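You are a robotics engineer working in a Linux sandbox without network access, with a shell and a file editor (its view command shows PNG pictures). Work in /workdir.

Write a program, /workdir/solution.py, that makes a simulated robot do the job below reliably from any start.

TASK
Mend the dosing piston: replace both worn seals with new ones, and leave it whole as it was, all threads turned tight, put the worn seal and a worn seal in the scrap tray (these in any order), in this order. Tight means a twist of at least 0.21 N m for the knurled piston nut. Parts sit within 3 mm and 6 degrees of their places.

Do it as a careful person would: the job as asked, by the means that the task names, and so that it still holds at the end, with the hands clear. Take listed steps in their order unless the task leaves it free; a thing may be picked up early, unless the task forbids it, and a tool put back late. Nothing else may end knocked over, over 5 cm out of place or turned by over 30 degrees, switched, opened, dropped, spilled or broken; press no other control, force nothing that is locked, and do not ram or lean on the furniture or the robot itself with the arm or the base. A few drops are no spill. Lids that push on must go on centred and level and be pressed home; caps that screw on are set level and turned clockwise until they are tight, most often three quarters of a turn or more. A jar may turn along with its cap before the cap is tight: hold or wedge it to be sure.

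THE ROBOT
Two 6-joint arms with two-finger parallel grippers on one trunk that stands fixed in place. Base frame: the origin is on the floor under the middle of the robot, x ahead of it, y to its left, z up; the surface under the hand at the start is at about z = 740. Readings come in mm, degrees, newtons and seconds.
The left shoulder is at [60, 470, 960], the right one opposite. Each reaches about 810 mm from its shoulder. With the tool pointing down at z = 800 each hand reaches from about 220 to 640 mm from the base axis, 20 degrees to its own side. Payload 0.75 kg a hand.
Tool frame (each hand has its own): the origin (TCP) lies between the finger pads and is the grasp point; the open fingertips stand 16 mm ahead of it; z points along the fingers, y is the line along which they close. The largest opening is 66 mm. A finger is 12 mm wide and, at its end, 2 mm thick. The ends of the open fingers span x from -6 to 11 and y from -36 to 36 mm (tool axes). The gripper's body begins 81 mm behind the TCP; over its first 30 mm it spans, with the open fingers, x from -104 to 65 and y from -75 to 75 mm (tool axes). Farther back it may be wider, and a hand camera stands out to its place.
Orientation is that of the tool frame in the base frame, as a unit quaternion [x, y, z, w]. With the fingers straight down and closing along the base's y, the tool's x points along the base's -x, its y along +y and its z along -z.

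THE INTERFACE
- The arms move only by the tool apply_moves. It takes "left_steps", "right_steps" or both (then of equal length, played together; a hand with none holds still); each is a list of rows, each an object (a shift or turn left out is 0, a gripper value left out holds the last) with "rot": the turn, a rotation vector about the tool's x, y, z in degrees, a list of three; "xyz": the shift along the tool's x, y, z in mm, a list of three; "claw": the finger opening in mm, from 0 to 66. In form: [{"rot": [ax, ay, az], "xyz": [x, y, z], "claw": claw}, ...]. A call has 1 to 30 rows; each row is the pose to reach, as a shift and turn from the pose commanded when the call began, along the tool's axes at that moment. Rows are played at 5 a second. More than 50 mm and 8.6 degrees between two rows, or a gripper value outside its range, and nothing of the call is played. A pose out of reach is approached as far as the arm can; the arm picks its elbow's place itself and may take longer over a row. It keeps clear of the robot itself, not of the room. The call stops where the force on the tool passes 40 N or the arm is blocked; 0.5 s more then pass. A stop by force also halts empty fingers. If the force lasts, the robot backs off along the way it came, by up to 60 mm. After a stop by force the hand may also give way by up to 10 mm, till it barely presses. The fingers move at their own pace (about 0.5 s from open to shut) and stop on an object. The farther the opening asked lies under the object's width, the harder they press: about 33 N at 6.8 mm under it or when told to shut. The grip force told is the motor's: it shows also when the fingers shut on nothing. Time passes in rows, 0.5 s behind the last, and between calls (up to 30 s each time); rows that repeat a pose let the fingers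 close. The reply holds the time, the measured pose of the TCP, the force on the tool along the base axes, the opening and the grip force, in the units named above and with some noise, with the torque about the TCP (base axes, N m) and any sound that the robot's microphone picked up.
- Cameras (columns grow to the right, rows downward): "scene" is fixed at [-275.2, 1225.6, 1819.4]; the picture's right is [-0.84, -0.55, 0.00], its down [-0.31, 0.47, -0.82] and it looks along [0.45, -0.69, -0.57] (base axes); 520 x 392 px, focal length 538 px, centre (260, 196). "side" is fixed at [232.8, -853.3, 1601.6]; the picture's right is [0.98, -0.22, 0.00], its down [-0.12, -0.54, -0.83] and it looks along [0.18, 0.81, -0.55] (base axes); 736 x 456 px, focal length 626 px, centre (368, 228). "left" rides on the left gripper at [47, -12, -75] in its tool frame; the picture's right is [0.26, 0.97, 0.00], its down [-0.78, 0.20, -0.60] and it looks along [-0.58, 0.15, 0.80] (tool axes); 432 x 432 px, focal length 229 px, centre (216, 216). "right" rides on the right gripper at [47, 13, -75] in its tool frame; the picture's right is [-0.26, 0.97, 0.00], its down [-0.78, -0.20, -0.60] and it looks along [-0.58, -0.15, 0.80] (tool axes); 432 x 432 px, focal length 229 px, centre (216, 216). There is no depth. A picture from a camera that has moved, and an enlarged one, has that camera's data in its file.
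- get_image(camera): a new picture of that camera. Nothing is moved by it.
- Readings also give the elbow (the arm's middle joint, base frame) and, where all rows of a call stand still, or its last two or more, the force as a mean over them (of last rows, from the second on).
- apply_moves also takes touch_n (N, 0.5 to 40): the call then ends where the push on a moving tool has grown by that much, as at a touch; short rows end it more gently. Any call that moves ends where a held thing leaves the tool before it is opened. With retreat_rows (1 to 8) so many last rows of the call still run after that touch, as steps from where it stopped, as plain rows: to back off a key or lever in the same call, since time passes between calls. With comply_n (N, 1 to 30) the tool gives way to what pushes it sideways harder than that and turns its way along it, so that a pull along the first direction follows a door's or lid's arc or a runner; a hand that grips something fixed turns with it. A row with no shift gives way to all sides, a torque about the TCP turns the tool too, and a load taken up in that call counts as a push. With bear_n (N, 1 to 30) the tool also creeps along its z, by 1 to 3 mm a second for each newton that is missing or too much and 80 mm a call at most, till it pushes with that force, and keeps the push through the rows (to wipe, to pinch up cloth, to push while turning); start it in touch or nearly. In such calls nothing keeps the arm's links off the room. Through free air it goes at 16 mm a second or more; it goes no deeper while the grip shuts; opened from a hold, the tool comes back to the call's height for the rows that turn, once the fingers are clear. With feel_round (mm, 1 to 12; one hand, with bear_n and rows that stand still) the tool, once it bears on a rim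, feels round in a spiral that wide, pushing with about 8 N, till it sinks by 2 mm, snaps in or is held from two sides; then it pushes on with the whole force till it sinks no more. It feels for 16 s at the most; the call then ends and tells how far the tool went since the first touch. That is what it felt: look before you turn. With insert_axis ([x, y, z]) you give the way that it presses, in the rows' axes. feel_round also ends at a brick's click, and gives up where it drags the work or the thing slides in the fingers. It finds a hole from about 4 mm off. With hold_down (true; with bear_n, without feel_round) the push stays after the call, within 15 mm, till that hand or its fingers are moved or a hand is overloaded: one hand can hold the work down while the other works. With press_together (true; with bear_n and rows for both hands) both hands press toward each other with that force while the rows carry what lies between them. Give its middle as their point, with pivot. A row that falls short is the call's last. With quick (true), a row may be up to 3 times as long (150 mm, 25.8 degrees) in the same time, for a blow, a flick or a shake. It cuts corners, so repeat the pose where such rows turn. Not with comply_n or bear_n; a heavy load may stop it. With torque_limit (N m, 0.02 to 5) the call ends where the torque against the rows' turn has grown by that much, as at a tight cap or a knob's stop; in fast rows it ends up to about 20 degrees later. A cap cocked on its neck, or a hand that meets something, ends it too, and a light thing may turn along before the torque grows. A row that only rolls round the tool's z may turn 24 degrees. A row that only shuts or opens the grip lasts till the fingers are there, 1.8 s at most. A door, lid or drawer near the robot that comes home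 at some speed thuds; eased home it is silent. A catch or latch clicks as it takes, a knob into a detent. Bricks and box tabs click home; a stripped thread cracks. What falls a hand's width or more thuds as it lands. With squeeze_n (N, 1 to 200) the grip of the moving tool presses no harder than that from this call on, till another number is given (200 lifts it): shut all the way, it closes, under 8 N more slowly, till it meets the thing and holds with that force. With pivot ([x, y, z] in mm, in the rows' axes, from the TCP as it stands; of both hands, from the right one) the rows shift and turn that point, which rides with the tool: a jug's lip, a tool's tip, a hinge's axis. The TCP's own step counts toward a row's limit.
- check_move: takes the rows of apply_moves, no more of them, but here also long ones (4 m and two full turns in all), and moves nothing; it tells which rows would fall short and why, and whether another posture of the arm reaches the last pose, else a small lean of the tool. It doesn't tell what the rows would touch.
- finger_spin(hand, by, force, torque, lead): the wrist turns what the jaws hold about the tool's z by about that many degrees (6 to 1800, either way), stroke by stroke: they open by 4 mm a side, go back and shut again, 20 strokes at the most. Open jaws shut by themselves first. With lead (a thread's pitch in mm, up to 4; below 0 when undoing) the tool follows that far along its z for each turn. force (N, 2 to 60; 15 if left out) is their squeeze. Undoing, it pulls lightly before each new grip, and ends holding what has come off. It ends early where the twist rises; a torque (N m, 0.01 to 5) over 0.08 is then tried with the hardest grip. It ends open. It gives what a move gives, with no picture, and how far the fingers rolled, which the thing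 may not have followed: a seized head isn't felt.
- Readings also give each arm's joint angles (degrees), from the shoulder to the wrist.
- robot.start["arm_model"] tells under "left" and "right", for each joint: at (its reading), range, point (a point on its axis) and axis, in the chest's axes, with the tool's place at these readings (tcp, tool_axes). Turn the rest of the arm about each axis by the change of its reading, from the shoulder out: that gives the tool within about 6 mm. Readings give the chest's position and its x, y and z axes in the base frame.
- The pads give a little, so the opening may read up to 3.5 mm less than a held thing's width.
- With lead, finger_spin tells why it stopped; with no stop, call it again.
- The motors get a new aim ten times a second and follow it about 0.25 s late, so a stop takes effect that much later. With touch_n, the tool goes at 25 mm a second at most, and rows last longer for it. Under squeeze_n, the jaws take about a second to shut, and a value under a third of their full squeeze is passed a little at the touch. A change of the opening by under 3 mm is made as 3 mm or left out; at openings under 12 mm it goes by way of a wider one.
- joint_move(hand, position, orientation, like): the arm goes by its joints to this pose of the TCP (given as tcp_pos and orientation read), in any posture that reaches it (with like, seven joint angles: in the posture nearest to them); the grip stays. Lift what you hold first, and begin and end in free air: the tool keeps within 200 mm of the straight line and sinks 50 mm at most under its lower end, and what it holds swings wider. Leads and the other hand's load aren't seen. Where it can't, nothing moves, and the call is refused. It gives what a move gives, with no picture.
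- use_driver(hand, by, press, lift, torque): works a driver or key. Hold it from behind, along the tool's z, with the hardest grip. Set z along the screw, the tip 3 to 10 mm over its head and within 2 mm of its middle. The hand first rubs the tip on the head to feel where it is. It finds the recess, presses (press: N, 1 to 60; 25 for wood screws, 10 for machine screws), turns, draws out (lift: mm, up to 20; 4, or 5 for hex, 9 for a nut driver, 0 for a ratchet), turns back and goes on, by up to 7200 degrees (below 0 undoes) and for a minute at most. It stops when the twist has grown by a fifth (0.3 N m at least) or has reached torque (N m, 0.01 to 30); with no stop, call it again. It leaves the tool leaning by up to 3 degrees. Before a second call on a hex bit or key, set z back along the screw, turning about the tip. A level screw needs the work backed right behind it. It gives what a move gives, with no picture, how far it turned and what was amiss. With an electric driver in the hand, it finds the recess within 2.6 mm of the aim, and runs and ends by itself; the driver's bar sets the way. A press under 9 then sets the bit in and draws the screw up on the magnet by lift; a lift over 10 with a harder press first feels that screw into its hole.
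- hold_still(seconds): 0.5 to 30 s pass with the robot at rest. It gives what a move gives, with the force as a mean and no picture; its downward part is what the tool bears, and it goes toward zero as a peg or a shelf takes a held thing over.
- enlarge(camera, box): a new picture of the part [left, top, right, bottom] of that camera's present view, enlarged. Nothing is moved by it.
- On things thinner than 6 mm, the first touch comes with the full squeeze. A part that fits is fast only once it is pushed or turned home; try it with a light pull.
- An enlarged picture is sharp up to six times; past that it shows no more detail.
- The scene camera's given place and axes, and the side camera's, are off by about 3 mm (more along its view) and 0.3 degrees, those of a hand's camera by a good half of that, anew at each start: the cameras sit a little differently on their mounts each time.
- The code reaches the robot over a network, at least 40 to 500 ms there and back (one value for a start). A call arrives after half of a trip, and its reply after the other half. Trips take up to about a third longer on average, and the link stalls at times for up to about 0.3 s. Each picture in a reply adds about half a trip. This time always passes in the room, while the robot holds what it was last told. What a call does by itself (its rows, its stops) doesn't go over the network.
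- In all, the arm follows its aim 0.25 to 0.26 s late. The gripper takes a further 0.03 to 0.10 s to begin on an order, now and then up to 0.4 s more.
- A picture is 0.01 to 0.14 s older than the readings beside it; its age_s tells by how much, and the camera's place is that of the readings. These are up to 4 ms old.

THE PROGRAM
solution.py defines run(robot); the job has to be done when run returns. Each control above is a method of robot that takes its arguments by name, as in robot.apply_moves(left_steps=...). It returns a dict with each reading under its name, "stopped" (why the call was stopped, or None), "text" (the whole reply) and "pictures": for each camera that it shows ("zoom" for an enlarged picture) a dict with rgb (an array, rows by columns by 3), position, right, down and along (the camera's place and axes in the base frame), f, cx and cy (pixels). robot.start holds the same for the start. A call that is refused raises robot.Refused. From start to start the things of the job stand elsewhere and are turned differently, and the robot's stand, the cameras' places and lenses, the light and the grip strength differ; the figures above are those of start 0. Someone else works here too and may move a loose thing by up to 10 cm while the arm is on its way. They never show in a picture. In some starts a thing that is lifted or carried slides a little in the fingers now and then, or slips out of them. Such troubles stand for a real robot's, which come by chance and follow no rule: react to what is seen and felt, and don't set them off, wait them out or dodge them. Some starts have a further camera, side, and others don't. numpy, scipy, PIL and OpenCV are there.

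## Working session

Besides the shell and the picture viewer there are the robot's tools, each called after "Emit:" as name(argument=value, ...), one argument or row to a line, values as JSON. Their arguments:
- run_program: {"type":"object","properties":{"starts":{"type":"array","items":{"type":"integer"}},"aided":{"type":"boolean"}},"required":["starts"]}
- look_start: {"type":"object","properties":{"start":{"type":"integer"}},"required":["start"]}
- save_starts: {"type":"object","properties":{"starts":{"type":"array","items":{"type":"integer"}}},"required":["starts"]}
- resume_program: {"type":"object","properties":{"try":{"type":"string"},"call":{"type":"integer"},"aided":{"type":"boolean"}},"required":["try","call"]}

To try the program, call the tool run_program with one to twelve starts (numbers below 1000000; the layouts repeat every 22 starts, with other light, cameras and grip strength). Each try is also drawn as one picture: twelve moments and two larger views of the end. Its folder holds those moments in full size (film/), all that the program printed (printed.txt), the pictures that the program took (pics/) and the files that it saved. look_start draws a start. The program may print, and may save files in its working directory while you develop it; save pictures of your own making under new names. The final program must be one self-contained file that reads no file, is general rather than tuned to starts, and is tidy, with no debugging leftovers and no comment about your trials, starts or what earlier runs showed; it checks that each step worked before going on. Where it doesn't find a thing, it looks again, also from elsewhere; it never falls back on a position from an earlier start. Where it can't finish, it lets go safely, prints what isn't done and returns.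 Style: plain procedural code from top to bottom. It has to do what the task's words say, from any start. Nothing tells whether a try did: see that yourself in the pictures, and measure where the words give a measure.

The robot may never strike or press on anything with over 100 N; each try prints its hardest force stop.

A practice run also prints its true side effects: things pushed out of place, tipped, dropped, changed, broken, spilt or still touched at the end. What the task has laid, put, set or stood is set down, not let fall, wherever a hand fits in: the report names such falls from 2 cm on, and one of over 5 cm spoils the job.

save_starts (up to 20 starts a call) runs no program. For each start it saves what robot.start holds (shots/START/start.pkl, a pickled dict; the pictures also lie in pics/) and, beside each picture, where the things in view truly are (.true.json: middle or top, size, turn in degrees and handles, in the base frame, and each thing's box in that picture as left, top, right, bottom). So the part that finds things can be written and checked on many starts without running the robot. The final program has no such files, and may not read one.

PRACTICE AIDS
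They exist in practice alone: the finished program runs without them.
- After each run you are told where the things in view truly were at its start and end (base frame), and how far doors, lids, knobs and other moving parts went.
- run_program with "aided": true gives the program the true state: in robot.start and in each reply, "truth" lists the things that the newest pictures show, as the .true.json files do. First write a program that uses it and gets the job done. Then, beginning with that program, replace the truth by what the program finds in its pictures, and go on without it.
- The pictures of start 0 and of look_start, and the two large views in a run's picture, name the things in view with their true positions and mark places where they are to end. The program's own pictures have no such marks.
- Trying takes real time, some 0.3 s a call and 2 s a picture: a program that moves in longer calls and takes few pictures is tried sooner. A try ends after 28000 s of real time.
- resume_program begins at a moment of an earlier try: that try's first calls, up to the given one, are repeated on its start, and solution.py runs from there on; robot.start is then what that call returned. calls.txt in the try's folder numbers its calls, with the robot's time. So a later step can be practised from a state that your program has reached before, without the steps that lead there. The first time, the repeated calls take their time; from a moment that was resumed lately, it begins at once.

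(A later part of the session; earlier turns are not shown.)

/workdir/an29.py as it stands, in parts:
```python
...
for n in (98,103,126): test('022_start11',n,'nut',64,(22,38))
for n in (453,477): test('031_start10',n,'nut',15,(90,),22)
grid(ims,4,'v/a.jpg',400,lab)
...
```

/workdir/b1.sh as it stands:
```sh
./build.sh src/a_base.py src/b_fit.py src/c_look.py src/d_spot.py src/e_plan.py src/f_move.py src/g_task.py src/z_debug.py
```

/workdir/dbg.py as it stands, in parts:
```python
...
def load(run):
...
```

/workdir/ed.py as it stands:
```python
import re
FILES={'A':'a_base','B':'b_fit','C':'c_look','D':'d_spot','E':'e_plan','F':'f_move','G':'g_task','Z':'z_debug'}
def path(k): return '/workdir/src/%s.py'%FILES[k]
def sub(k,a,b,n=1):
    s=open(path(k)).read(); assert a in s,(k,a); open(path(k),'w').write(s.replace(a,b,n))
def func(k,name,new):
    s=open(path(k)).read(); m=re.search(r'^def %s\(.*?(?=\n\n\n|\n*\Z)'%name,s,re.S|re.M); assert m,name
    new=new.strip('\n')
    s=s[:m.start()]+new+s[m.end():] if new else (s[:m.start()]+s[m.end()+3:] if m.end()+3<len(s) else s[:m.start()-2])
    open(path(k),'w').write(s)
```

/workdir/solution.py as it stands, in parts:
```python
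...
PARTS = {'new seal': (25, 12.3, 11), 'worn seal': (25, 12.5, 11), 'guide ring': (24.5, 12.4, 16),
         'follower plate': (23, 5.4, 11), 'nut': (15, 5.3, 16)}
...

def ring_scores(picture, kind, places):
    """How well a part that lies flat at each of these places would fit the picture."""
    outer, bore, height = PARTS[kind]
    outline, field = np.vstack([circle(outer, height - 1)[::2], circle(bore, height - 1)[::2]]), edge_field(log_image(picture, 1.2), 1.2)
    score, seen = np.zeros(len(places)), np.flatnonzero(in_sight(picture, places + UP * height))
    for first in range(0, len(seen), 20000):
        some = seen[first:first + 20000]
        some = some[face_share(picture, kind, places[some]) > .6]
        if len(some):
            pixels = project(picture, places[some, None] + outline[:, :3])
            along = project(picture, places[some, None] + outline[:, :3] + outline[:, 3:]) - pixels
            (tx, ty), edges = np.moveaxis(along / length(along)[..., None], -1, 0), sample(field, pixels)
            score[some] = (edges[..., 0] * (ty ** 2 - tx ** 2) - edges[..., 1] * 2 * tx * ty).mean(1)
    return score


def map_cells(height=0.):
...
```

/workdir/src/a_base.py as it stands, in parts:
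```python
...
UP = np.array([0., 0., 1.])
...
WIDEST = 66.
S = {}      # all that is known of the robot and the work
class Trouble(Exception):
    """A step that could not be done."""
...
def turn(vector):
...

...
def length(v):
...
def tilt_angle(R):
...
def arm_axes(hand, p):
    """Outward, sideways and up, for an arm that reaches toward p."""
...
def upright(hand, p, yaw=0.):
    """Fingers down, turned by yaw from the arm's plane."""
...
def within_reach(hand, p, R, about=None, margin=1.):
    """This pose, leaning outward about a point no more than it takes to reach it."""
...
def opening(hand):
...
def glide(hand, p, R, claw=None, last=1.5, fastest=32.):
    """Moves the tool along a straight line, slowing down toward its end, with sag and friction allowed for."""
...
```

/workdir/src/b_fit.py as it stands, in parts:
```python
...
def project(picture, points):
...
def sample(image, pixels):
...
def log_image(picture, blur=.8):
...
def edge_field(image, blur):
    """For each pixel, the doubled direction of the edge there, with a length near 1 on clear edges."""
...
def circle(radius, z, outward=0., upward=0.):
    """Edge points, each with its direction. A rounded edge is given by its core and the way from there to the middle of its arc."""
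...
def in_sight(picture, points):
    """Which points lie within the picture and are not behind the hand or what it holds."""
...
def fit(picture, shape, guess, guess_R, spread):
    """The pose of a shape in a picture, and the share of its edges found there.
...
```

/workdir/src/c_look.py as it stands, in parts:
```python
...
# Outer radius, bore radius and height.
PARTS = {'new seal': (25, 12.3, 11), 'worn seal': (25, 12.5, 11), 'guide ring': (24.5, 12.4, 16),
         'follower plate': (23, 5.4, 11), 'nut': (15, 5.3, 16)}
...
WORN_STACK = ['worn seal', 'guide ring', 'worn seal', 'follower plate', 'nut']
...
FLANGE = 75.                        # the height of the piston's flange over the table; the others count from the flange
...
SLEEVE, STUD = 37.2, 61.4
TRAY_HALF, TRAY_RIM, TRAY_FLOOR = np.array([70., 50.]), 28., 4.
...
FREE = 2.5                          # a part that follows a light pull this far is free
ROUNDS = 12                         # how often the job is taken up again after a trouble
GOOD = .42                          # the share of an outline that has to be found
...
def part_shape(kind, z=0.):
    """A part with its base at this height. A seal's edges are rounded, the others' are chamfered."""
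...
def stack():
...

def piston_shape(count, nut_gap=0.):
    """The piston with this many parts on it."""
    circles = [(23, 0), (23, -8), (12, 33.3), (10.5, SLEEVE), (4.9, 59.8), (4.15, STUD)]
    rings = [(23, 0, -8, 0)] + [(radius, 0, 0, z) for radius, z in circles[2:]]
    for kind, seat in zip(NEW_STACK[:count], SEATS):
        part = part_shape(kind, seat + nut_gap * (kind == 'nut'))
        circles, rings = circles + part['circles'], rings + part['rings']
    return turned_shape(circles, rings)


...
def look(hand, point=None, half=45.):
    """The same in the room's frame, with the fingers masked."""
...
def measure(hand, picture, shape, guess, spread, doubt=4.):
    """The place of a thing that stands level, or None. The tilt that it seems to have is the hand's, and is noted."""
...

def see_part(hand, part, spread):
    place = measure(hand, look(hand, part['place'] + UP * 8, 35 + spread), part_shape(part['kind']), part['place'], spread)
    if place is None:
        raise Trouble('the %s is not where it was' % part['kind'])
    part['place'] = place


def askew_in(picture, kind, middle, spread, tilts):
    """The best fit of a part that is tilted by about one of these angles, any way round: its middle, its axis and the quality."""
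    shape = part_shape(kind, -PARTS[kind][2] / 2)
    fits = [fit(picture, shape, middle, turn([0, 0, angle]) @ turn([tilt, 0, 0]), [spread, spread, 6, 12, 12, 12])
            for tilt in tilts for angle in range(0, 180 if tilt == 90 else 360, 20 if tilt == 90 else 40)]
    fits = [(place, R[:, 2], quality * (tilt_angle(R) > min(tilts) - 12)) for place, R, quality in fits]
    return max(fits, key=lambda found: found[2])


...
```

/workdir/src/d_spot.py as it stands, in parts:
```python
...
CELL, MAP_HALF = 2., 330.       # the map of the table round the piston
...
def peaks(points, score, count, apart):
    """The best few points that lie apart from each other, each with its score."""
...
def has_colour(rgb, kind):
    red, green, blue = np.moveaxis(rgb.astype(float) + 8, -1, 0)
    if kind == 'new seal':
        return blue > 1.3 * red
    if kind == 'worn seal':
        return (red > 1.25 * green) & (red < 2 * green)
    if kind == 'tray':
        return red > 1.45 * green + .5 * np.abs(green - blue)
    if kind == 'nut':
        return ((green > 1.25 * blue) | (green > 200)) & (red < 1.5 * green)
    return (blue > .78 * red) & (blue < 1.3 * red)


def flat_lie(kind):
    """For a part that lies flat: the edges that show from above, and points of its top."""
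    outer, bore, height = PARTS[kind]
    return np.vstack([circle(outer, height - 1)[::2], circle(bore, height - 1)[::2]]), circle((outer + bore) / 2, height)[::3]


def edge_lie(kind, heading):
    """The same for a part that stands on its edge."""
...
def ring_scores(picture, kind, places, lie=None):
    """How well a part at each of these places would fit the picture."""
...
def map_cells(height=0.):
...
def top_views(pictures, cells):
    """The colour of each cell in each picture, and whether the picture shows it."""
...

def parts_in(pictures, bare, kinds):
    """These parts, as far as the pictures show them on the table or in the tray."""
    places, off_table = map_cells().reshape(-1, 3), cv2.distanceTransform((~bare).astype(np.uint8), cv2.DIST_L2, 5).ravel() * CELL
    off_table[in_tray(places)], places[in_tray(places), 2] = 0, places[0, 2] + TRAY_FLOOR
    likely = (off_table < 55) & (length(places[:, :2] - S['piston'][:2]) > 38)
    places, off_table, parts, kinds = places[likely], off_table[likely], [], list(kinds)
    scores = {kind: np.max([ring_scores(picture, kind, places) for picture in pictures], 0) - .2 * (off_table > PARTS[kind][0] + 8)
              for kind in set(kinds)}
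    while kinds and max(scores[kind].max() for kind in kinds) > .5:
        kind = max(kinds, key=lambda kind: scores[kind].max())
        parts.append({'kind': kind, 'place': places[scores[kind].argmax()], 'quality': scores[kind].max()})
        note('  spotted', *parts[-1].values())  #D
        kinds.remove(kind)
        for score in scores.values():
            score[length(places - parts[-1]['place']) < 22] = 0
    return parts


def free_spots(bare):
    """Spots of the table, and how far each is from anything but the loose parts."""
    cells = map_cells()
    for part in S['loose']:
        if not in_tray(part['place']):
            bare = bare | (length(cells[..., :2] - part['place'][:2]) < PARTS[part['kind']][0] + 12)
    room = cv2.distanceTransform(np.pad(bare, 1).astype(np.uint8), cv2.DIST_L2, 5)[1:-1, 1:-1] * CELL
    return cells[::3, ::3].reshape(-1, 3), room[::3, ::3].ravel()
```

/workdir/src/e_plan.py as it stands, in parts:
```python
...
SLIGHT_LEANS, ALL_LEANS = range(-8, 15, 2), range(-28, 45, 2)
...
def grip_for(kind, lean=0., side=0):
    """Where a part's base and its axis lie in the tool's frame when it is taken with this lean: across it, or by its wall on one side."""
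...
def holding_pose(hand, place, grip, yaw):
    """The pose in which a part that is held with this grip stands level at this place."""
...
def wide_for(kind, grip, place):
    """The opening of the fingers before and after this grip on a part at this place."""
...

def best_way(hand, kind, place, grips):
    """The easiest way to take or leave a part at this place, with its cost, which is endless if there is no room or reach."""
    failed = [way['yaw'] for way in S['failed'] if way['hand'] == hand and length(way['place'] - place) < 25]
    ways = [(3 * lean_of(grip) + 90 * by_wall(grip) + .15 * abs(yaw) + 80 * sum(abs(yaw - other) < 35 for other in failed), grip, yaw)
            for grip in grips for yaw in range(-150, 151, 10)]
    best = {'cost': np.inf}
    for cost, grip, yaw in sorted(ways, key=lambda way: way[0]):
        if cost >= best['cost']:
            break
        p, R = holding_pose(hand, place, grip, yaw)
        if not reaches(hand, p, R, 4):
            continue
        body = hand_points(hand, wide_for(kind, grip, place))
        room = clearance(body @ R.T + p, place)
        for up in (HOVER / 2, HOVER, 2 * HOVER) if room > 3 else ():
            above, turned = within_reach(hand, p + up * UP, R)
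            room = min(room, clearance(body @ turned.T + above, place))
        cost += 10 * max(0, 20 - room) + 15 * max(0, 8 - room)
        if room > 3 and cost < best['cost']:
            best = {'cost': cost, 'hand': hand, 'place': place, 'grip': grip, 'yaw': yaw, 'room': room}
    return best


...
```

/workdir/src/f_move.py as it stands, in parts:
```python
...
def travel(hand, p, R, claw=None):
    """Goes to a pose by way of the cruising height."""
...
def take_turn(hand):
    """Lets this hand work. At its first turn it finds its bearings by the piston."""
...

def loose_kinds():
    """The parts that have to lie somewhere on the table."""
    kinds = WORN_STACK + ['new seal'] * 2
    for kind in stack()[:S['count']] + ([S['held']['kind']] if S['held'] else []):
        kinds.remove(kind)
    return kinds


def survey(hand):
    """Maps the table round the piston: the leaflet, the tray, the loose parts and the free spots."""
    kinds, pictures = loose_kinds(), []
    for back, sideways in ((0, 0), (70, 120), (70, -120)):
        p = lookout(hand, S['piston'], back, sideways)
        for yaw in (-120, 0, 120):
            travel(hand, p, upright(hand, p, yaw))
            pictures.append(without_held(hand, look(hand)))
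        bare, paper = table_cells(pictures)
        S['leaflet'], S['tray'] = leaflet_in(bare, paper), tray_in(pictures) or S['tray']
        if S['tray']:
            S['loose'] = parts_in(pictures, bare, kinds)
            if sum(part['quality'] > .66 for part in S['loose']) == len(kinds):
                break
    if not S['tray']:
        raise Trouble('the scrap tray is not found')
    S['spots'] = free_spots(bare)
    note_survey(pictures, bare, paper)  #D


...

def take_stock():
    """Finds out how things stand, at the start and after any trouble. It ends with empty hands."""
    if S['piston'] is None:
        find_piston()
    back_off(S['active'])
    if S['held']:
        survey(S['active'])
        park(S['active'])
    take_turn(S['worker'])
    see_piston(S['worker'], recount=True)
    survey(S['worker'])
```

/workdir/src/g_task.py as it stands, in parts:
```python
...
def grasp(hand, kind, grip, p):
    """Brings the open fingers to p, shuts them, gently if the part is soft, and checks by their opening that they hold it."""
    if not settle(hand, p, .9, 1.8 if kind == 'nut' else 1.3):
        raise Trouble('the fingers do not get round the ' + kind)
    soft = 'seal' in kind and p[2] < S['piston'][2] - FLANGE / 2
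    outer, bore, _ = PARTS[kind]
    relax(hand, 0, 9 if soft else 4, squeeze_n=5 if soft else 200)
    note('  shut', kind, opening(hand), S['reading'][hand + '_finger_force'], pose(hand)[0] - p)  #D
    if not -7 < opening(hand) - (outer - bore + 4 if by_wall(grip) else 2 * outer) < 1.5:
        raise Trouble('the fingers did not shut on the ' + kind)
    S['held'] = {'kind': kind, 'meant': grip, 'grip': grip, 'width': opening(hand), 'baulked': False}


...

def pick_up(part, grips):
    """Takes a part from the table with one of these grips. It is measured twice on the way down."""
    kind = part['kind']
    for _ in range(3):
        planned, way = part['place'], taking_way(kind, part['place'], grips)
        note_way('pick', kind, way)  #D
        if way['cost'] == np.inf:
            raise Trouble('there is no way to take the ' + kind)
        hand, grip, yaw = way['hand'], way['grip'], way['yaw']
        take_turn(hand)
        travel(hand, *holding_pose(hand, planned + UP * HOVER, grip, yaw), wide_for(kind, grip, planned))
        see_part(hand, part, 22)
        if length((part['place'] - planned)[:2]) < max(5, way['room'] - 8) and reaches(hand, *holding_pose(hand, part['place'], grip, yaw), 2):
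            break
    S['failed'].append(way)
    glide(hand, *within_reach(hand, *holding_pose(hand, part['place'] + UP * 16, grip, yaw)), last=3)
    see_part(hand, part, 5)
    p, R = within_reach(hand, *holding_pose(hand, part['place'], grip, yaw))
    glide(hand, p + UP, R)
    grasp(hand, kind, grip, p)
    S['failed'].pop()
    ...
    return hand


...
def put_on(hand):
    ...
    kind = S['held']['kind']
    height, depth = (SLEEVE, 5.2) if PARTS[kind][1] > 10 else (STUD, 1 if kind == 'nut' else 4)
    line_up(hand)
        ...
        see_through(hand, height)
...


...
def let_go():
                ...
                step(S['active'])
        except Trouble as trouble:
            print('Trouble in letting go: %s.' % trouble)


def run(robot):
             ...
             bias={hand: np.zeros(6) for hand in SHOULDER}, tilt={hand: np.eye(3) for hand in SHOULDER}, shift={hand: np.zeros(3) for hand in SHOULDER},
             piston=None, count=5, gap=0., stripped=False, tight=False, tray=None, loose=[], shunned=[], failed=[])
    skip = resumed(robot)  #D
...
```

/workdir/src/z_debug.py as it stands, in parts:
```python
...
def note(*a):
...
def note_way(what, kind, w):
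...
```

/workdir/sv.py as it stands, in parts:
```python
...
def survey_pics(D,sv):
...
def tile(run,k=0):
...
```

```bash
cd /workdir && cat > an30.py <<'E'
from sv import *
import time
D=load('031_start10'); print(len(D['surveys']))
for k in range(len(D['surveys']))[1:5]:
    sv=D['surveys'][k]; S.update(sv['S']); P=survey_pics(D,sv); bare=sv['bare']
    print(k,sv['n'],len(P),[(p['kind'],p['place'].round(),round(p['quality'],2)) for p in S['loose'] if p['kind']=='nut'])
    places, off_table = map_cells().reshape(-1, 3), cv2.distanceTransform((~bare).astype(np.uint8), cv2.DIST_L2, 5).ravel() * CELL
    likely = (off_table < 55) & (length(places[:, :2] - S['piston'][:2]) > 38); places,off=places[likely],off_table[likely]
    for kind in ('nut','new seal','worn seal','guide ring') if k==2 else ('nut',):
        t=time.process_time()
        flat=np.max([ring_scores(p,kind,places) for p in P],0)
        t1=time.process_time()
        e=np.max([ring_scores(p,kind,places,edge_lie(kind,h)) for p in P for h in range(0,180,20)],0)-.2*(off>PARTS[kind][0]+8)
        print('  ',kind,'flat',[(round(s,2),p[:2].round()) for s,p in peaks(places,flat,3,25)],'edge',[(round(s,2),p[:2].round()) for s,p in peaks(places,e,4,25)],round(t1-t,1),round(time.process_time()-t1,1))
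E
python3 an30.py 2>&1 | sed 's/np.float64//g;s/array//g'; grep -i "nut" -h shots/10/pics/*scene*.true.json | head; python3 - <<'E'
import json,glob
for f in glob.glob('/workdir/shots/10/pics/*scene*.true.json'):
    d=json.load(open(f))
    for x in (d if isinstance(d,list) else d.get('things',d)): print({k:v for k,v in x.items() if k!='box'})
E
```

```text
12
1 331 3 [('nut', ([323.,  79., 739.]), (0.96))]
   nut flat [((0.96), ([323.,  79.])), ((0.69), ([313., 391.])), ((0.59), ([559., 281.]))] edge [((0.7), ([479.,  97.])), ((0.65), ([299.,   7.])), ((0.63), ([567., 287.])), ((0.61), ([ 657., -105.]))] 0.4 3.5
2 423 3 [('nut', ([325.,  81., 739.]), (0.96))]
   nut flat [((0.96), ([325.,  81.])), ((0.68), ([317., 393.])), ((0.48), ([561., 283.]))] edge [((0.66), ([567., 295.])), ((0.64), ([651., 203.])), ((0.63), ([301.,   9.])), ((0.63), ([ 661., -105.]))] 0.4 4.0
   new seal flat [((0.45), ([675., 281.]))] edge [((0.46), ([657., 275.])), ((0.26), ([679.,  65.])), ((0.21), ([639., 245.])), ((0.21), ([629., 271.]))] 0.2 2.5
   worn seal flat [((0.88), ([307.,  11.])), ((0.86), ([565., 289.])), ((0.22), ([311., 217.]))] edge [((0.64), ([317.,  13.])), ((0.63), ([417., 247.])), ((0.63), ([557., 283.])), ((0.56), ([307., 197.]))] 0.3 2.7
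   guide ring flat [((0.44), ([317., 393.])), ((0.44), ([655., 177.])), ((0.4), ([327.,  83.]))] edge [((0.56), ([249., 305.])), ((0.54), ([643., -89.])), ((0.52), ([ 751., -153.])), ((0.5), ([495., -53.]))] 0.8 7.9
3 449 6 [('nut', ([267., 157., 739.]), (0.72))]
   nut flat [((0.74), ([317., 395.])), ((0.72), ([267., 157.])), ((0.62), ([307.,  13.]))] edge [((0.72), ([281., 243.])), ((0.67), ([569., 293.])), ((0.67), ([305.,  13.])), ((0.66), ([643.,  25.]))] 0.7 7.6
4 473 6 [('nut', ([267., 157., 739.]), (0.72))]
   nut flat [((0.73), ([319., 395.])), ((0.72), ([267., 157.])), ((0.57), ([307.,  13.]))] edge [((0.72), ([279., 243.])), ((0.67), ([571., 283.])), ((0.64), ([305.,  13.])), ((0.63), ([259., 153.]))] 0.7 7.2
{"time_s": 0.0, "things": [{"name": "new seal", "centre": [485.0, -15.0, 745.0], "size": [50.0, 48.0, 11.0], "yaw": -97.0, "tilt": 0, "foot_top_z": [740.0, 751.0], "box": [340, 336, 376, 359]}, {"name": "guide ring", "centre": [442.0, 113.0, 834.0], "size": [49.0, 47.0, 16.0], "yaw": -90.0, "tilt": 0, "foot_top_z": [826.0, 842.0], "box": [284, 258, 315, 272]}, {"name": "new seal", "centre": [404.0, 12.0, 745.0], "size": [50.0, 48.0, 11.0], "yaw": -171.0, "tilt": 0, "foot_top_z": [740.0, 751.0], "box": [280, 334, 315, 357]}, {"name": "follower plate", "centre": [442.0, 113.0, 858.0], "size": [46.0, 44.0, 11.0], "yaw": -90.0, "tilt": 0, "foot_top_z": [853.0, 864.0], "box": [285, 241, 315, 255]}, {"name": "knurled piston nut", "centre": [442.0, 113.0, 872.0], "size": [30.0, 29.0, 16.0], "yaw": -90.0, "tilt": 0, "foot_top_z": [864.0, 880.0], "box": [290, 232, 310, 247]}, {"name": "worn seal", "centre": [442.0, 113.0, 820.0], "size": [50.0, 48.0, 11.0], "yaw": -90.0, "tilt": 0, "foot_top_z": [815.0, 826.0], "box": [284, 267, 315, 279]}, {"name": "worn seal", "centre":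 [442.0, 113.0, 847.0], "size": [50.0, 48.0, 11.0], "yaw": -90.0, "tilt": 0, "foot_top_z": [842.0, 853.0], "box": [284, 250, 316, 262]}, {"name": "scrap", "top": [348.0, 220.0, 744.0], "size": [94.0, 134.0], "yaw": -53.0}, {"name": "scrap tray", "centre": [348.0, 220.0, 754.0], "size": [100.0, 140.0, 28.0], "yaw": -53.0, "tilt": 0, "foot_top_z": [740.0, 768.0], "box": [182, 268, 273, 317]}, {"name": "white spares box left front ear", "centre": [330.0, -165.0, 741.0], "handles": [[307.0, -176.0, 741.0]], "moves": "turns", "axis": [0.0, 1.0, 0.0], "pivot": [359.0, -165.0, 741.0], "now": -0.0, "shut_open": [90.0, 0.0]}, {"name": "coil plug", "centre": [377.0, 393.0, 754.0], "size": [22.0, 32.0, 28.0], "yaw": -90.0, "tilt": 0, "foot_top_z": [740.0, 768.0], "box": [217, 251, 234, 268]}, {"name": "knurled coil nut", "centre": [312.0, 393.0, 748.0], "size": [24.0, 23.0, 16.0], "yaw": 90.0, "tilt": 0, "foot_top_z": [740.0, 756.0], "box": [188, 260, 200, 271]}, {"name": "bronze silencer", "centre": [454.0, 417.0, 770.0], "size": [16.0, 16.0, 46.0], "yaw": -90.0, "tilt": 0, "foot_top_z": [747.0, 793.0], "box": [254, 235, 261, 252]}, {"name": "white spares box left side", "centre": [422.0, -165.0, 741.0], "moves": "turns", "axis": [1.0, 0.0, 0.0], "pivot": [422.0, -191.0, 741.0], "now": -0.0, "shut_open": [90.0, 0.0]}, {"name": "pressure gauge", "centre": [510.0, 417.0, 778.0], "size": [40.0, 20.0, 62.0], "yaw": -90.0, "tilt": 0, "foot_top_z": [747.0, 809.0], "box": [275, 226, 289, 250]}, {"name": "coil plug", "centre": [377.0, 453.0, 754.0], "size": [22.0, 32.0, 28.0], "yaw": -90.0, "tilt": 0, "foot_top_z": [740.0, 768.0], "box": [212, 244, 227, 257]}]}
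{'name': 'new seal', 'centre': [485.0, -15.0, 745.0], 'size': [50.0, 48.0, 11.0], 'yaw': -97.0, 'tilt': 0, 'foot_top_z': [740.0, 751.0]}
{'name': 'guide ring', 'centre': [442.0, 113.0, 834.0], 'size': [49.0, 47.0, 16.0], 'yaw': -90.0, 'tilt': 0, 'foot_top_z': [826.0, 842.0]}
{'name': 'new seal', 'centre': [404.0, 12.0, 745.0], 'size': [50.0, 48.0, 11.0], 'yaw': -171.0, 'tilt': 0, 'foot_top_z': [740.0, 751.0]}
{'name': 'follower plate', 'centre': [442.0, 113.0, 858.0], 'size': [46.0, 44.0, 11.0], 'yaw': -90.0, 'tilt': 0, 'foot_top_z': [853.0, 864.0]}
{'name': 'knurled piston nut', 'centre': [442.0, 113.0, 872.0], 'size': [30.0, 29.0, 16.0], 'yaw': -90.0, 'tilt': 0, 'foot_top_z': [864.0, 880.0]}
{'name': 'worn seal', 'centre': [442.0, 113.0, 820.0], 'size': [50.0, 48.0, 11.0], 'yaw': -90.0, 'tilt': 0, 'foot_top_z': [815.0, 826.0]}
{'name': 'worn seal', 'centre': [442.0, 113.0, 847.0], 'size': [50.0, 48.0, 11.0], 'yaw': -90.0, 'tilt': 0, 'foot_top_z': [842.0, 853.0]}
{'name': 'scrap', 'top': [348.0, 220.0, 744.0], 'size': [94.0, 134.0], 'yaw': -53.0}
{'name': 'scrap tray', 'centre': [348.0, 220.0, 754.0], 'size': [100.0, 140.0, 28.0], 'yaw': -53.0, 'tilt': 0, 'foot_top_z': [740.0, 768.0]}
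{'name': 'white spares box left front ear', 'centre': [330.0, -165.0, 741.0], 'handles': [[307.0, -176.0, 741.0]], 'moves': 'turns', 'axis': [0.0, 1.0, 0.0], 'pivot': [359.0, -165.0, 741.0], 'now': -0.0, 'shut_open': [90.0, 0.0]}
{'name': 'coil plug', 'centre': [377.0, 393.0, 754.0], 'size': [22.0, 32.0, 28.0], 'yaw': -90.0, 'tilt': 0, 'foot_top_z': [740.0, 768.0]}
{'name': 'knurled coil nut', 'centre': [312.0, 393.0, 748.0], 'size': [24.0, 23.0, 16.0], 'yaw': 90.0, 'tilt': 0, 'foot_top_z': [740.0, 756.0]}
{'name': 'bronze silencer', 'centre': [454.0, 417.0, 770.0], 'size': [16.0, 16.0, 46.0], 'yaw': -90.0, 'tilt': 0, 'foot_top_z': [747.0, 793.0]}
{'name': 'white spares box left side', 'centre': [422.0, -165.0, 741.0], 'moves': 'turns', 'axis': [1.0, 0.0, 0.0], 'pivot': [422.0, -191.0, 741.0], 'now': -0.0, 'shut_open': [90.0, 0.0]}
{'name': 'pressure gauge', 'centre': [510.0, 417.0, 778.0], 'size': [40.0, 20.0, 62.0], 'yaw': -90.0, 'tilt': 0, 'foot_top_z': [747.0, 809.0]}
{'name': 'coil plug', 'centre': [377.0, 453.0, 754.0], 'size': [22.0, 32.0, 28.0], 'yaw': -90.0, 'tilt': 0, 'foot_top_z': [740.0, 768.0]}
```

```bash
cd /workdir && cat > an31.py <<'E'
from sv import *
import sys
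ims=[]
for run,ks in (('031_start10',(1,3,4)),('031_start6',(1,)),('031_start12',(1,)),('031_start13',(1,)),('031_start14',(1,))):
    D=load(run); sv=D['surveys'][0]; S.update(sv['S']); bare0=sv['bare']; cells=map_cells()
    for part in S['loose']: bare0=bare0|(length(cells[..., :2] - part['place'][:2]) < PARTS[part['kind']][0] + 12)
    for k in ks:
        if k>=len(D['surveys']): continue
        sv=D['surveys'][k]; S.update(sv['S']); P=survey_pics(D,sv); bare=sv['bare']
        im=tile(run,k); new=(bare0&~bare)[::-1,::-1]; im[new]=im[new]*.5+np.array([0,0,127]); ims.append(im)
ims+=[ims[0]*0]*(-len(ims)%4)
cv2.imwrite('v/a.jpg',np.vstack([np.hstack(ims[i:i+4]) for i in range(0,len(ims),4)]))
E
python3 an31.py
```

```text
(no output)
```

View /workdir/v/a.jpg

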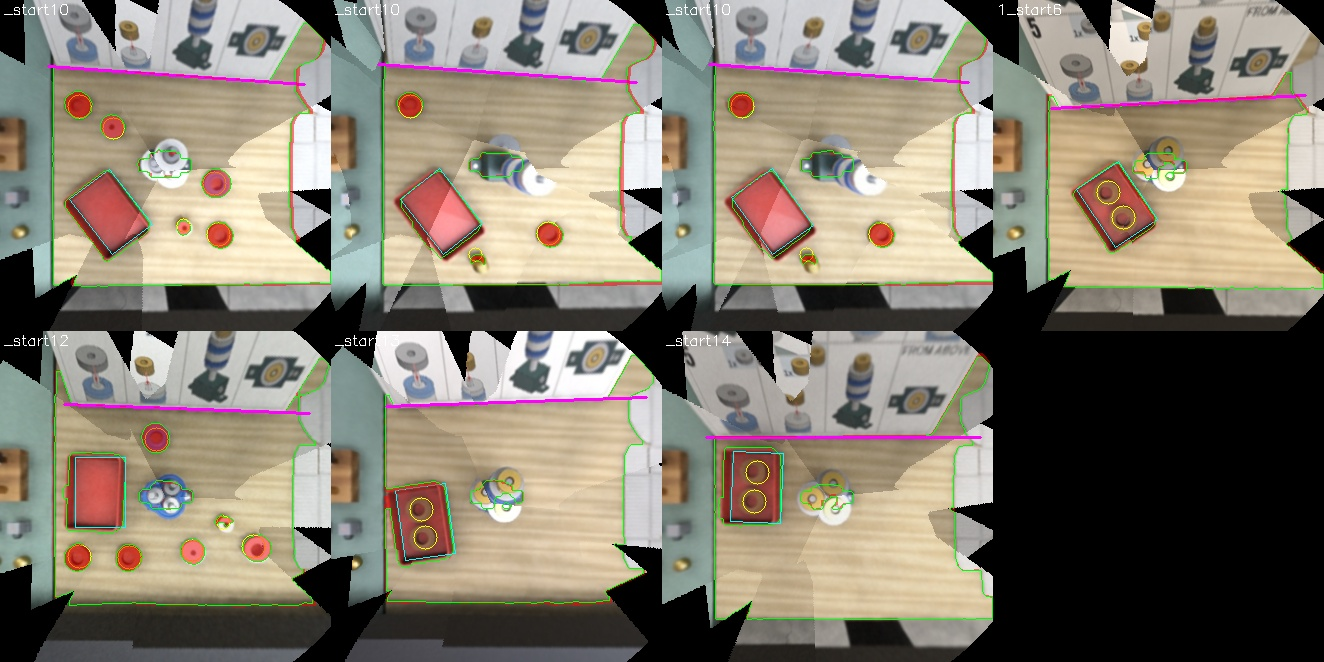

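```bash
cd /workdir && cat > e40.py <<'E'
from ed import *
func('D','flat_lie',''); func('D','edge_lie','')
func('D','ring_scores','''
def ring_scores(picture, kind, places):
    """How well a part that lies flat at each of these places would fit the picture."""
    (outer, bore, height), field = PARTS[kind], edge_field(log_image(picture, 1.2), 1.2)
    outline, top = np.vstack([circle(outer, height - 1)[::2], circle(bore, height - 1)[::2]]), circle((outer + bore) / 2, height)[::3]
    score, seen = np.zeros(len(places)), np.flatnonzero(in_sight(picture, places + UP * height))
    for first in range(0, len(seen), 20000):
        some = seen[first:first + 20000]
        some = some[has_colour(sample(picture['rgb'], project(picture, places[some, None] + top[:, :3])), kind).mean(1) > .6]
        if len(some):
            pixels = project(picture, places[some, None] + outline[:, :3])
            along = project(picture, places[some, None] + outline[:, :3] + outline[:, 3:6]) - pixels
            (tx, ty), edges = np.moveaxis(along / length(along)[..., None], -1, 0), sample(field, pixels)
            score[some] = (edges[..., 0] * (ty ** 2 - tx ** 2) - edges[..., 1] * 2 * tx * ty).mean(1)
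    return score
''')
func('D','in_tray','''
def in_tray(places, margin=-18):
    centre, axes = S['tray']
    return (np.abs((places - centre) @ axes[:, :2]) < TRAY_HALF + margin).all(-1)


def depth_in(region):
    """How far each cell of the map lies within this region."""
    return cv2.distanceTransform(np.pad(region, 1).astype(np.uint8), cv2.DIST_L2, 5)[1:-1, 1:-1] * CELL


def patch_scores(pictures, bare):
    """A low score for patches of the table that were bare before and are covered now: a part may lie there, though not flat."""
    cells = map_cells()
    covered = S['bare'] & ~bare & top_views(pictures, cells)[1].any(0)
    depth = depth_in(covered & ~in_tray(cells, 10) & (length(cells[..., :2] - S['piston'][:2]) > 55))
    return (depth > 5) * np.minimum(.5 + depth / 250, .6)
''')
func('D','parts_in','''
def parts_in(pictures, bare, kinds):
    """These parts, as far as the pictures show them on the table or in the tray."""
    places, off_table = map_cells(), cv2.distanceTransform((~bare).astype(np.uint8), cv2.DIST_L2, 5) * CELL
    off_table[in_tray(places)], places[in_tray(places), 2] = 0, places[0, 0, 2] + TRAY_FLOOR
    likely = (off_table < 55) & (length(places[..., :2] - S['piston'][:2]) > 38)
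    places, off_table, patches = places[likely], off_table[likely], patch_scores(pictures, bare)[likely]
    scores, parts, kinds = {}, [], list(kinds)
    for kind in set(kinds):
        flat = np.max([ring_scores(picture, kind, places) for picture in pictures], 0) - .2 * (off_table > PARTS[kind][0] + 8)
        missed = sum(length(places - part['place']) < 25 for part in S['missed'] if part['kind'] == kind)
        scores[kind] = np.maximum(flat, patches) - .1 * missed
    while kinds and max(scores[kind].max() for kind in kinds) > .5:
        kind = max(kinds, key=lambda kind: scores[kind].max())
        parts.append({'kind': kind, 'place': places[scores[kind].argmax()], 'quality': scores[kind].max()})
        note('  spotted', *parts[-1].values())  #D
        kinds.remove(kind)
        away = length(places - parts[-1]['place'])
        for score in scores.values():
            score[away < np.where(score > .6, 22, 40)] = 0
    return parts
''')
sub('D','''    room = cv2.distanceTransform(np.pad(bare, 1).astype(np.uint8), cv2.DIST_L2, 5)[1:-1, 1:-1] * CELL
    return cells[::3, ::3].reshape(-1, 3), room[::3, ::3].ravel()''','''    return cells[::3, ::3].reshape(-1, 3), depth_in(bare)[::3, ::3].ravel()''')
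func('C','see_part','''
def see_part(hand, part, spread):
    """Measures the place of a loose part, and tells whether it lies flat about where it was."""
    place = measure(hand, look(hand, part['place'] + UP * 8, 35 + spread), part_shape(part['kind']), part['place'], spread)
    if place is not None:
        part['place'] = place
    return place is not None
''')
func('C','askew_in','''
def see_askew(hand, kind, middle, spread, tilts):
    """Looks for a part that is tilted by about one of these angles, any way round. Gives its middle and its axes, or None."""
    picture, shape = look(hand, middle, 38 + spread), part_shape(kind, -PARTS[kind][2] / 2)
    guesses = [np.eye(3)] + [turn([0, 0, angle]) @ turn([tilt, 0, 0]) for tilt in tilts for angle in range(0, 360, 40)]
    place, R, quality = max((fit(picture, shape, middle, R, [spread, spread, 6, 12, 12, 12]) for R in guesses), key=lambda found: found[2])
    note('  askew', kind, place - middle, tilt_angle(R), quality)  #D
    return (place, R) if quality > .62 and tilt_angle(R) > 7 else None
''')
sub('E','def best_way(hand, kind, place, grips):','def best_way(hand, kind, place, grips, yaws=range(-150, 151, 10)):')
sub('E','for grip in grips for yaw in range(-150, 151, 10)]','for grip in grips for yaw in yaws]')
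func('F','loose_kinds','''
def loose_kinds():
    """The parts that have to lie somewhere on the table."""
    kinds = WORN_STACK + ['new seal'] * 2
    for kind in stack()[:S['count']] + ([S['held']['kind']] if S['held'] else []):
        if kind in kinds:
            kinds.remove(kind)
    return kinds
''')
sub('F',"    S['spots'] = free_spots(bare)\n","    S['spots'], S['bare'] = free_spots(bare), S['bare'] | bare\n")
sub('F','''    take_turn(S['worker'])
    see_piston''','''    take_turn(S['worker'])
    clear_spindle(S['worker'])
    see_piston''')
sub('F','''def take_stock():''','''def clear_spindle(hand):
    """Takes the part that was in the fingers last, if it hangs askew on the spindle."""
    kind, S['last'], top = S['last'], None, S['piston'] + UP * STUD
    if kind:
        S['tilt'][hand] = S['piston_tilt']
        travel(hand, top + UP * 36, upright(hand, top), WIDEST)
        found = see_askew(hand, kind, S['piston'] + UP * (entry_height(kind) + 2), 6, (22, 38))
        if found:
            take_askew(hand, kind, *found)
            raise Trouble('the %s hung askew on the spindle' % kind)


def take_stock():''')
sub('C','''def piston_shape(''','''def entry_height(kind):
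    """Where a part meets the spindle: a ring at the sleeve's top, the others at the stud's."""
    return SLEEVE if PARTS[kind][1] > 10 else STUD


def piston_shape(''')
sub('G','''    height, depth = (SLEEVE, 5.2) if PARTS[kind][1] > 10 else (STUD, 1 if kind == 'nut' else 4)''','''    height, depth = entry_height(kind), {'nut': 1, 'follower plate': 4}.get(kind, 5.2)''')
sub('G','''    soft = 'seal' in kind and p[2] < S['piston'][2] - FLANGE / 2
''','''    soft = kind == 'new seal' or kind == 'worn seal' and p[2] < S['piston'][2] - FLANGE / 2
''')
sub('G','''    S['held'] = {'kind': kind, 'meant': grip, 'grip': grip, 'width': opening(hand), 'baulked': False}''','''    S['held'], S['last'] = {'kind': kind, 'meant': grip, 'grip': grip, 'width': opening(hand), 'baulked': False}, kind''')
sub('G','''def pick_up(''','''def take_askew(hand, kind, middle, axes):
    """Takes a tilted part across its level diameter. The grip that is noted sets it down near enough to flat for it to settle so."""
    (outer, _, height), pad, (x, y, _) = PARTS[kind], np.array([3.5, 0, 9]), axes[:, 2] @ arm_axes(hand, middle)
    heading, least = np.degrees(np.arctan2(y, x)), min(22, 45 - abs(tilt_angle(axes) - 90))
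    grips = [(pad, grip_for(kind, lean)[1]) for lean in ALL_LEANS if abs(lean) >= least]
    way = best_way(hand, kind, middle, grips, (heading, heading % 360 - 180))
    note_way('askew', kind, way)  #D
    if way['cost'] == np.inf:
        raise Trouble('there is no way to take the tilted ' + kind)
    travel(hand, *holding_pose(hand, middle + UP * 40, way['grip'], way['yaw']), wide_for(kind, way['grip'], middle))
    middle, axes, quality = fit(look(hand, middle, 45), part_shape(kind, -height / 2), middle, axes, [12, 12, 6, 8, 8, 8])
    note('  again', middle - way['place'], tilt_angle(axes), quality)  #D
    if quality < GOOD:
        raise Trouble('the tilted %s is not seen' % kind)
    p, R = within_reach(hand, *holding_pose(hand, middle, way['grip'], way['yaw']))
    glide(hand, p + UP, R)
    slant = np.arctan((axes[:, 2] @ R[:, 0]) / (axes[:, 2] @ R[:, 2]))
    rest = np.clip(slant, -np.pi / 4, np.pi / 4)
    axis = grip_for(kind, np.degrees(slant - rest))[1]
    grasp(hand, kind, (pad - axis * (outer * abs(np.sin(rest)) + height / 2 * np.cos(rest)), axis), p)


def find_part(hand, part):
    """Measures a loose part from above. One that doesn't lie flat is taken, to be parked anew."""
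    if not see_part(hand, part, 22):
        found = see_askew(hand, part['kind'], part['place'] + UP * .8 * PARTS[part['kind']][0], 22, (20, 40, 65, 90))
        if not found:
            S['missed'].append(part)
            raise Trouble('the %s is not where it was' % part['kind'])
        take_askew(hand, part['kind'], *found)
        raise Trouble('the %s lay askew' % part['kind'])


def pick_up(''')
sub('G',"        see_part(hand, part, 22)\n","        find_part(hand, part)\n")
sub('G',"    see_part(hand, part, 5)\n","    if not see_part(hand, part, 5):\n        raise Trouble('the %s is not where it was' % kind)\n")
sub('G',"loose=[], shunned=[], failed=[])","last=None,\n             bare=False, loose=[], shunned=[], failed=[], missed=[])")
sub('G',"        except Trouble as trouble:\n            print('Trouble: %s.","        except (Trouble, np.linalg.LinAlgError) as trouble:\n            print('Trouble: %s.")
sub('A',"ROUNDS = 12 ","ROUNDS = 16 ") if 'ROUNDS = 12 ' in open(path('A')).read() else sub('C',"ROUNDS = 12 ","ROUNDS = 16 ")
E
python3 e40.py && bash b1.sh && grep -n "CHECKPOINT\|TROUBLE" runs/031_start10/log.txt | head -24; grep -n "CHECKPOINT\|TROUBLE" runs/022_start11/log.txt runs/027_start21/log.txt runs/024_start21/log.txt | cut -c1-110| head -50
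```

```text
14:  22   36.1 CHECKPOINT strip 5
55: 114  164.4 CHECKPOINT strip 4
63: 137  190.2 CHECKPOINT strip 3
71: 160  219.6 CHECKPOINT strip 2
79: 181  247.2 CHECKPOINT strip 1
87: 203  279.3 CHECKPOINT strip 0
90: 207  284.6 CHECKPOINT build 0
117: 277  373.6 CHECKPOINT build 1
134: 310  413.2 CHECKPOINT build 2
141: 321  431.9 TROUBLE the new seal slipped out of the fingers
151: 331  453.5 CHECKPOINT build 2
169: 365  492.8 CHECKPOINT build 3
186: 403  535.5 CHECKPOINT build 4
194: 414  552.3 TROUBLE the nut slipped out of the fingers
202: 423  573.3 CHECKPOINT build 4
209: 432  588.9 TROUBLE the nut slipped out of the fingers
221: 449  630.0 CHECKPOINT build 4
224: 453  641.5 TROUBLE the nut is not where it was
236: 473  688.3 CHECKPOINT build 4
239: 477  699.7 TROUBLE the nut is not where it was
251: 497  746.4 CHECKPOINT build 4
254: 501  758.2 TROUBLE the nut is not where it was
266: 521  804.8 CHECKPOINT build 4
269: 525  816.5 TROUBLE the nut is not where it was
runs/022_start11/log.txt:14:  21   38.1 CHECKPOINT strip 5
runs/022_start11/log.txt:58:  98  169.1 TROUBLE the nut is not seen
runs/022_start11/log.txt:76: 124  239.9 CHECKPOINT strip 4
runs/022_start11/log.txt:80: 130  253.8 TROUBLE the follower plate does not come off
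runs/022_start11/log.txt:90: 144  281.8 CHECKPOINT strip 5
runs/022_start11/log.txt:116: 185  356.5 CHECKPOINT strip 4
runs/022_start11/log.txt:123: 201  380.7 CHECKPOINT strip 3
runs/022_start11/log.txt:130: 217  406.7 CHECKPOINT strip 2
runs/022_start11/log.txt:137: 232  431.3 CHECKPOINT strip 1
runs/022_start11/log.txt:144: 248  459.6 CHECKPOINT strip 0
runs/022_start11/log.txt:147: 252  465.3 CHECKPOINT build 0
runs/022_start11/log.txt:164: 280  505.2 CHECKPOINT build 1
runs/022_start11/log.txt:181: 307  543.6 CHECKPOINT build 2
runs/022_start11/log.txt:185: 312  553.0 TROUBLE the new seal is not where it was
runs/022_start11/log.txt:195: 324  579.1 CHECKPOINT build 2
runs/022_start11/log.txt:212: 353  625.2 CHECKPOINT build 3
runs/022_start11/log.txt:230: 382  664.9 CHECKPOINT build 4
runs/022_start11/log.txt:251: 409  708.9 CHECKPOINT tighten
runs/022_start11/log.txt:302: 488  825.4 CHECKPOINT scrap
runs/022_start11/log.txt:312: 508  858.1 CHECKPOINT scrap
runs/027_start21/log.txt:81: 323  542.2 TROUBLE the fingers did not shut on the new seal
runs/024_start21/log.txt:14:  21   42.7 CHECKPOINT strip 5
runs/024_start21/log.txt:59:  98  189.9 CHECKPOINT strip 4
runs/024_start21/log.txt:66: 117  218.5 CHECKPOINT strip 3
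runs/024_start21/log.txt:73: 133  247.6 CHECKPOINT strip 2
runs/024_start21/log.txt:80: 151  278.1 CHECKPOINT strip 1
runs/024_start21/log.txt:87: 167  310.1 CHECKPOINT strip 0
runs/024_start21/log.txt:90: 171  316.6 CHECKPOINT build 0
runs/024_start21/log.txt:106: 192  354.2 TROUBLE the new seal is not seen in the fingers
runs/024_start21/log.txt:130: 220  420.6 CHECKPOINT build 0
runs/024_start21/log.txt:147: 245  462.9 TROUBLE the new seal does not go home
runs/024_start21/log.txt:161: 261  501.7 TROUBLE the new seal does not come to stand
runs/024_start21/log.txt:174: 277  540.8 TROUBLE the new seal does not come to stand
runs/024_start21/log.txt:188: 292  582.2 TROUBLE the new seal does not come to stand
runs/024_start21/log.txt:201: 308  622.5 TROUBLE the new seal does not come to stand
runs/024_start21/log.txt:215: 324  658.1 TROUBLE the new seal does not come to stand
runs/024_start21/log.txt:229: 341  705.2 TROUBLE the new seal does not come to stand
runs/024_start21/log.txt:244: 357  748.5 TROUBLE the new seal does not come to stand
runs/024_start21/log.txt:257: 373  789.8 TROUBLE the new seal slipped out of the fingers
runs/024_start21/log.txt:269: 386  819.2 CHECKPOINT build 0
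runs/024_start21/log.txt:290: 416  870.2 TROUBLE the new seal is not seen on the piston
runs/024_start21/log.txt:310: 434  920.7 CHECKPOINT build 0
runs/024_start21/log.txt:313: 437  937.4 TROUBLE the new seal is not where it was
```

```bash
cd /workdir && echo "031_start10 449" > resume.txt; ls early 2>/dev/null; python3 final.py; bash b1.sh
```

```text
undefined set() unused {'_', 'run'}
1535 lines, longest 152
```

Emit:
resume_program(
  try="031_start10",
  call=449,
  aided=true,
)

```text
start 10: the program ran to its end; ended at 2905 s after 1733 calls; force stops 0; side effects: none; picture: runs/032_start10/film.png
truly, at the start (base frame, mm): new seal middle [485.0, -15.0, 745.0], turned -97.0 degrees; guide ring middle [442.0, 113.0, 834.0], turned -90.0 degrees; new seal middle [404.0, 12.0, 745.0], turned -171.0 degrees; follower plate middle [442.0, 113.0, 858.0], turned -90.0 degrees; knurled piston nut middle [442.0, 113.0, 872.0], turned -90.0 degrees; worn seal middle [442.0, 113.0, 820.0], turned -90.0 degrees; worn seal middle [442.0, 113.0, 847.0], turned -90.0 degrees; scrap top [348.0, 220.0, 744.0], turned -53.0 degrees; scrap tray middle [348.0, 220.0, 754.0], turned -53.0 degrees; white spares box left front ear middle [330.0, -165.0, 741.0], turned to -0.0 degrees (shut 90.0, open 0.0); coil plug middle [377.0, 393.0, 754.0], turned -90.0 degrees; knurled coil nut middle [312.0, 393.0, 748.0], turned 90.0 degrees; bronze silencer middle [454.0, 417.0, 770.0], turned -90.0 degrees; white spares box left side middle [422.0, -165.0, 741.0], turned to -0.0 degrees (shut 90.0, open 0.0); pressure gauge middle [510.0, 417.0, 778.0], turned -90.0 degrees; coil plug middle [377.0, 453.0, 754.0], turned -90.0 degrees
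truly, at the end (base frame, mm): new seal middle [442.0, 112.0, 820.0], turned 110.0 degrees; guide ring middle [442.0, 112.0, 834.0], turned -82.0 degrees; new seal middle [442.0, 112.0, 847.0], turned -150.0 degrees; follower plate middle [442.0, 113.0, 858.0], turned -148.0 degrees; knurled piston nut middle [315.0, 87.0, 748.0], turned -27.0 degrees; worn seal middle [559.0, 282.0, 745.0], turned -127.0 degrees; worn seal middle [303.0, 4.0, 745.0], turned -109.0 degrees; scrap top [348.0, 220.0, 744.0], turned -53.0 degrees; knurled coil nut middle [312.0, 453.0, 748.0], turned 90.0 degrees; seal tin middle [322.0, -483.0, 750.0], turned -78.0 degrees; knurled coil nut middle [312.0, 513.0, 748.0], turned 90.0 degrees; knurled coil nut middle [312.0, 393.0, 748.0], turned 90.0 degrees; coil plug middle [377.0, 453.0, 754.0], turned -90.0 degrees; coil plug middle [377.0, 513.0, 754.0], turned -90.0 degrees; coil plug middle [377.0, 393.0, 754.0], turned -90.0 degrees; white spares box right front ear middle [330.0, -380.0, 741.0], turned to -0.0 degrees (shut 90.0, open 0.0)
truly, parts that move: white spares box left front ear turns from 90 (shut) to 0 (open) degrees: -0 at the start, -0 to -0 on the way, -0 at the end; white spares box left side turns from 90 (shut) to 0 (open) degrees: -0 at the start, -0 to -0 on the way, -0 at the end; white spares box right front ear turns from 90 (shut) to 0 (open) degrees: -0 at the start, -0 to -0 on the way, -0 at the end; white spares box left back ear turns from 90 (shut) to 0 (open) degrees: 0 at the start, 0 to 0 on the way, 0 at the end; white spares box front wall turns from 90 (shut) to 0 (open) degrees: -0 at the start, -0 to -0 on the way, -0 at the end; white spares box wall top turns from 90 (shut) to 0 (open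) degrees: -0 at the start, -0 to -0 on the way, -0 at the end; white spares box inner wall turns from 90 (shut) to 0 (open) degrees: -0 at the start, -0 to -0 on the way, -0 at the end; white spares box left lid wing turns from 90 (shut) to 0 (open) degrees: 0 at the start, 0 to 0 on the way, 0 at the end
Trouble: the nut lay askew. Taking stock again.
Trouble: the nut does not go onto the spindle. Taking stock again.
Trouble: the nut does not go onto the spindle. Taking stock again.
Trouble: the nut does not go onto the spindle. Taking stock again.
Trouble: the nut slipped out of the fingers. Taking stock again.
Trouble: the nut does not go onto the spindle. Taking stock again.
Trouble: the nut does not come to stand. Taking stock again.
Trouble: the nut does not go onto the spindle. Taking stock again.
Trouble: the nut does not go onto the spindle. Taking stock again.
Trouble: the nut does not go onto the spindle. Taking stock again.
Trouble: the nut does not go onto the spindle. Taking stock again.
Trouble: the nut does not go onto the spindle. Taking stock again.
Trouble: the nut does not go onto the spindle. Taking stock again.
Trouble: the nut does not go onto the spindle. Taking stock again.
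Trouble: the nut does not go onto the spindle. Taking stock again.
Trouble: the nut slipped out of the fingers. Taking stock again.
Not done: building the piston up with new seals, tightening the nut, laying both worn seals in the scrap tray.
```

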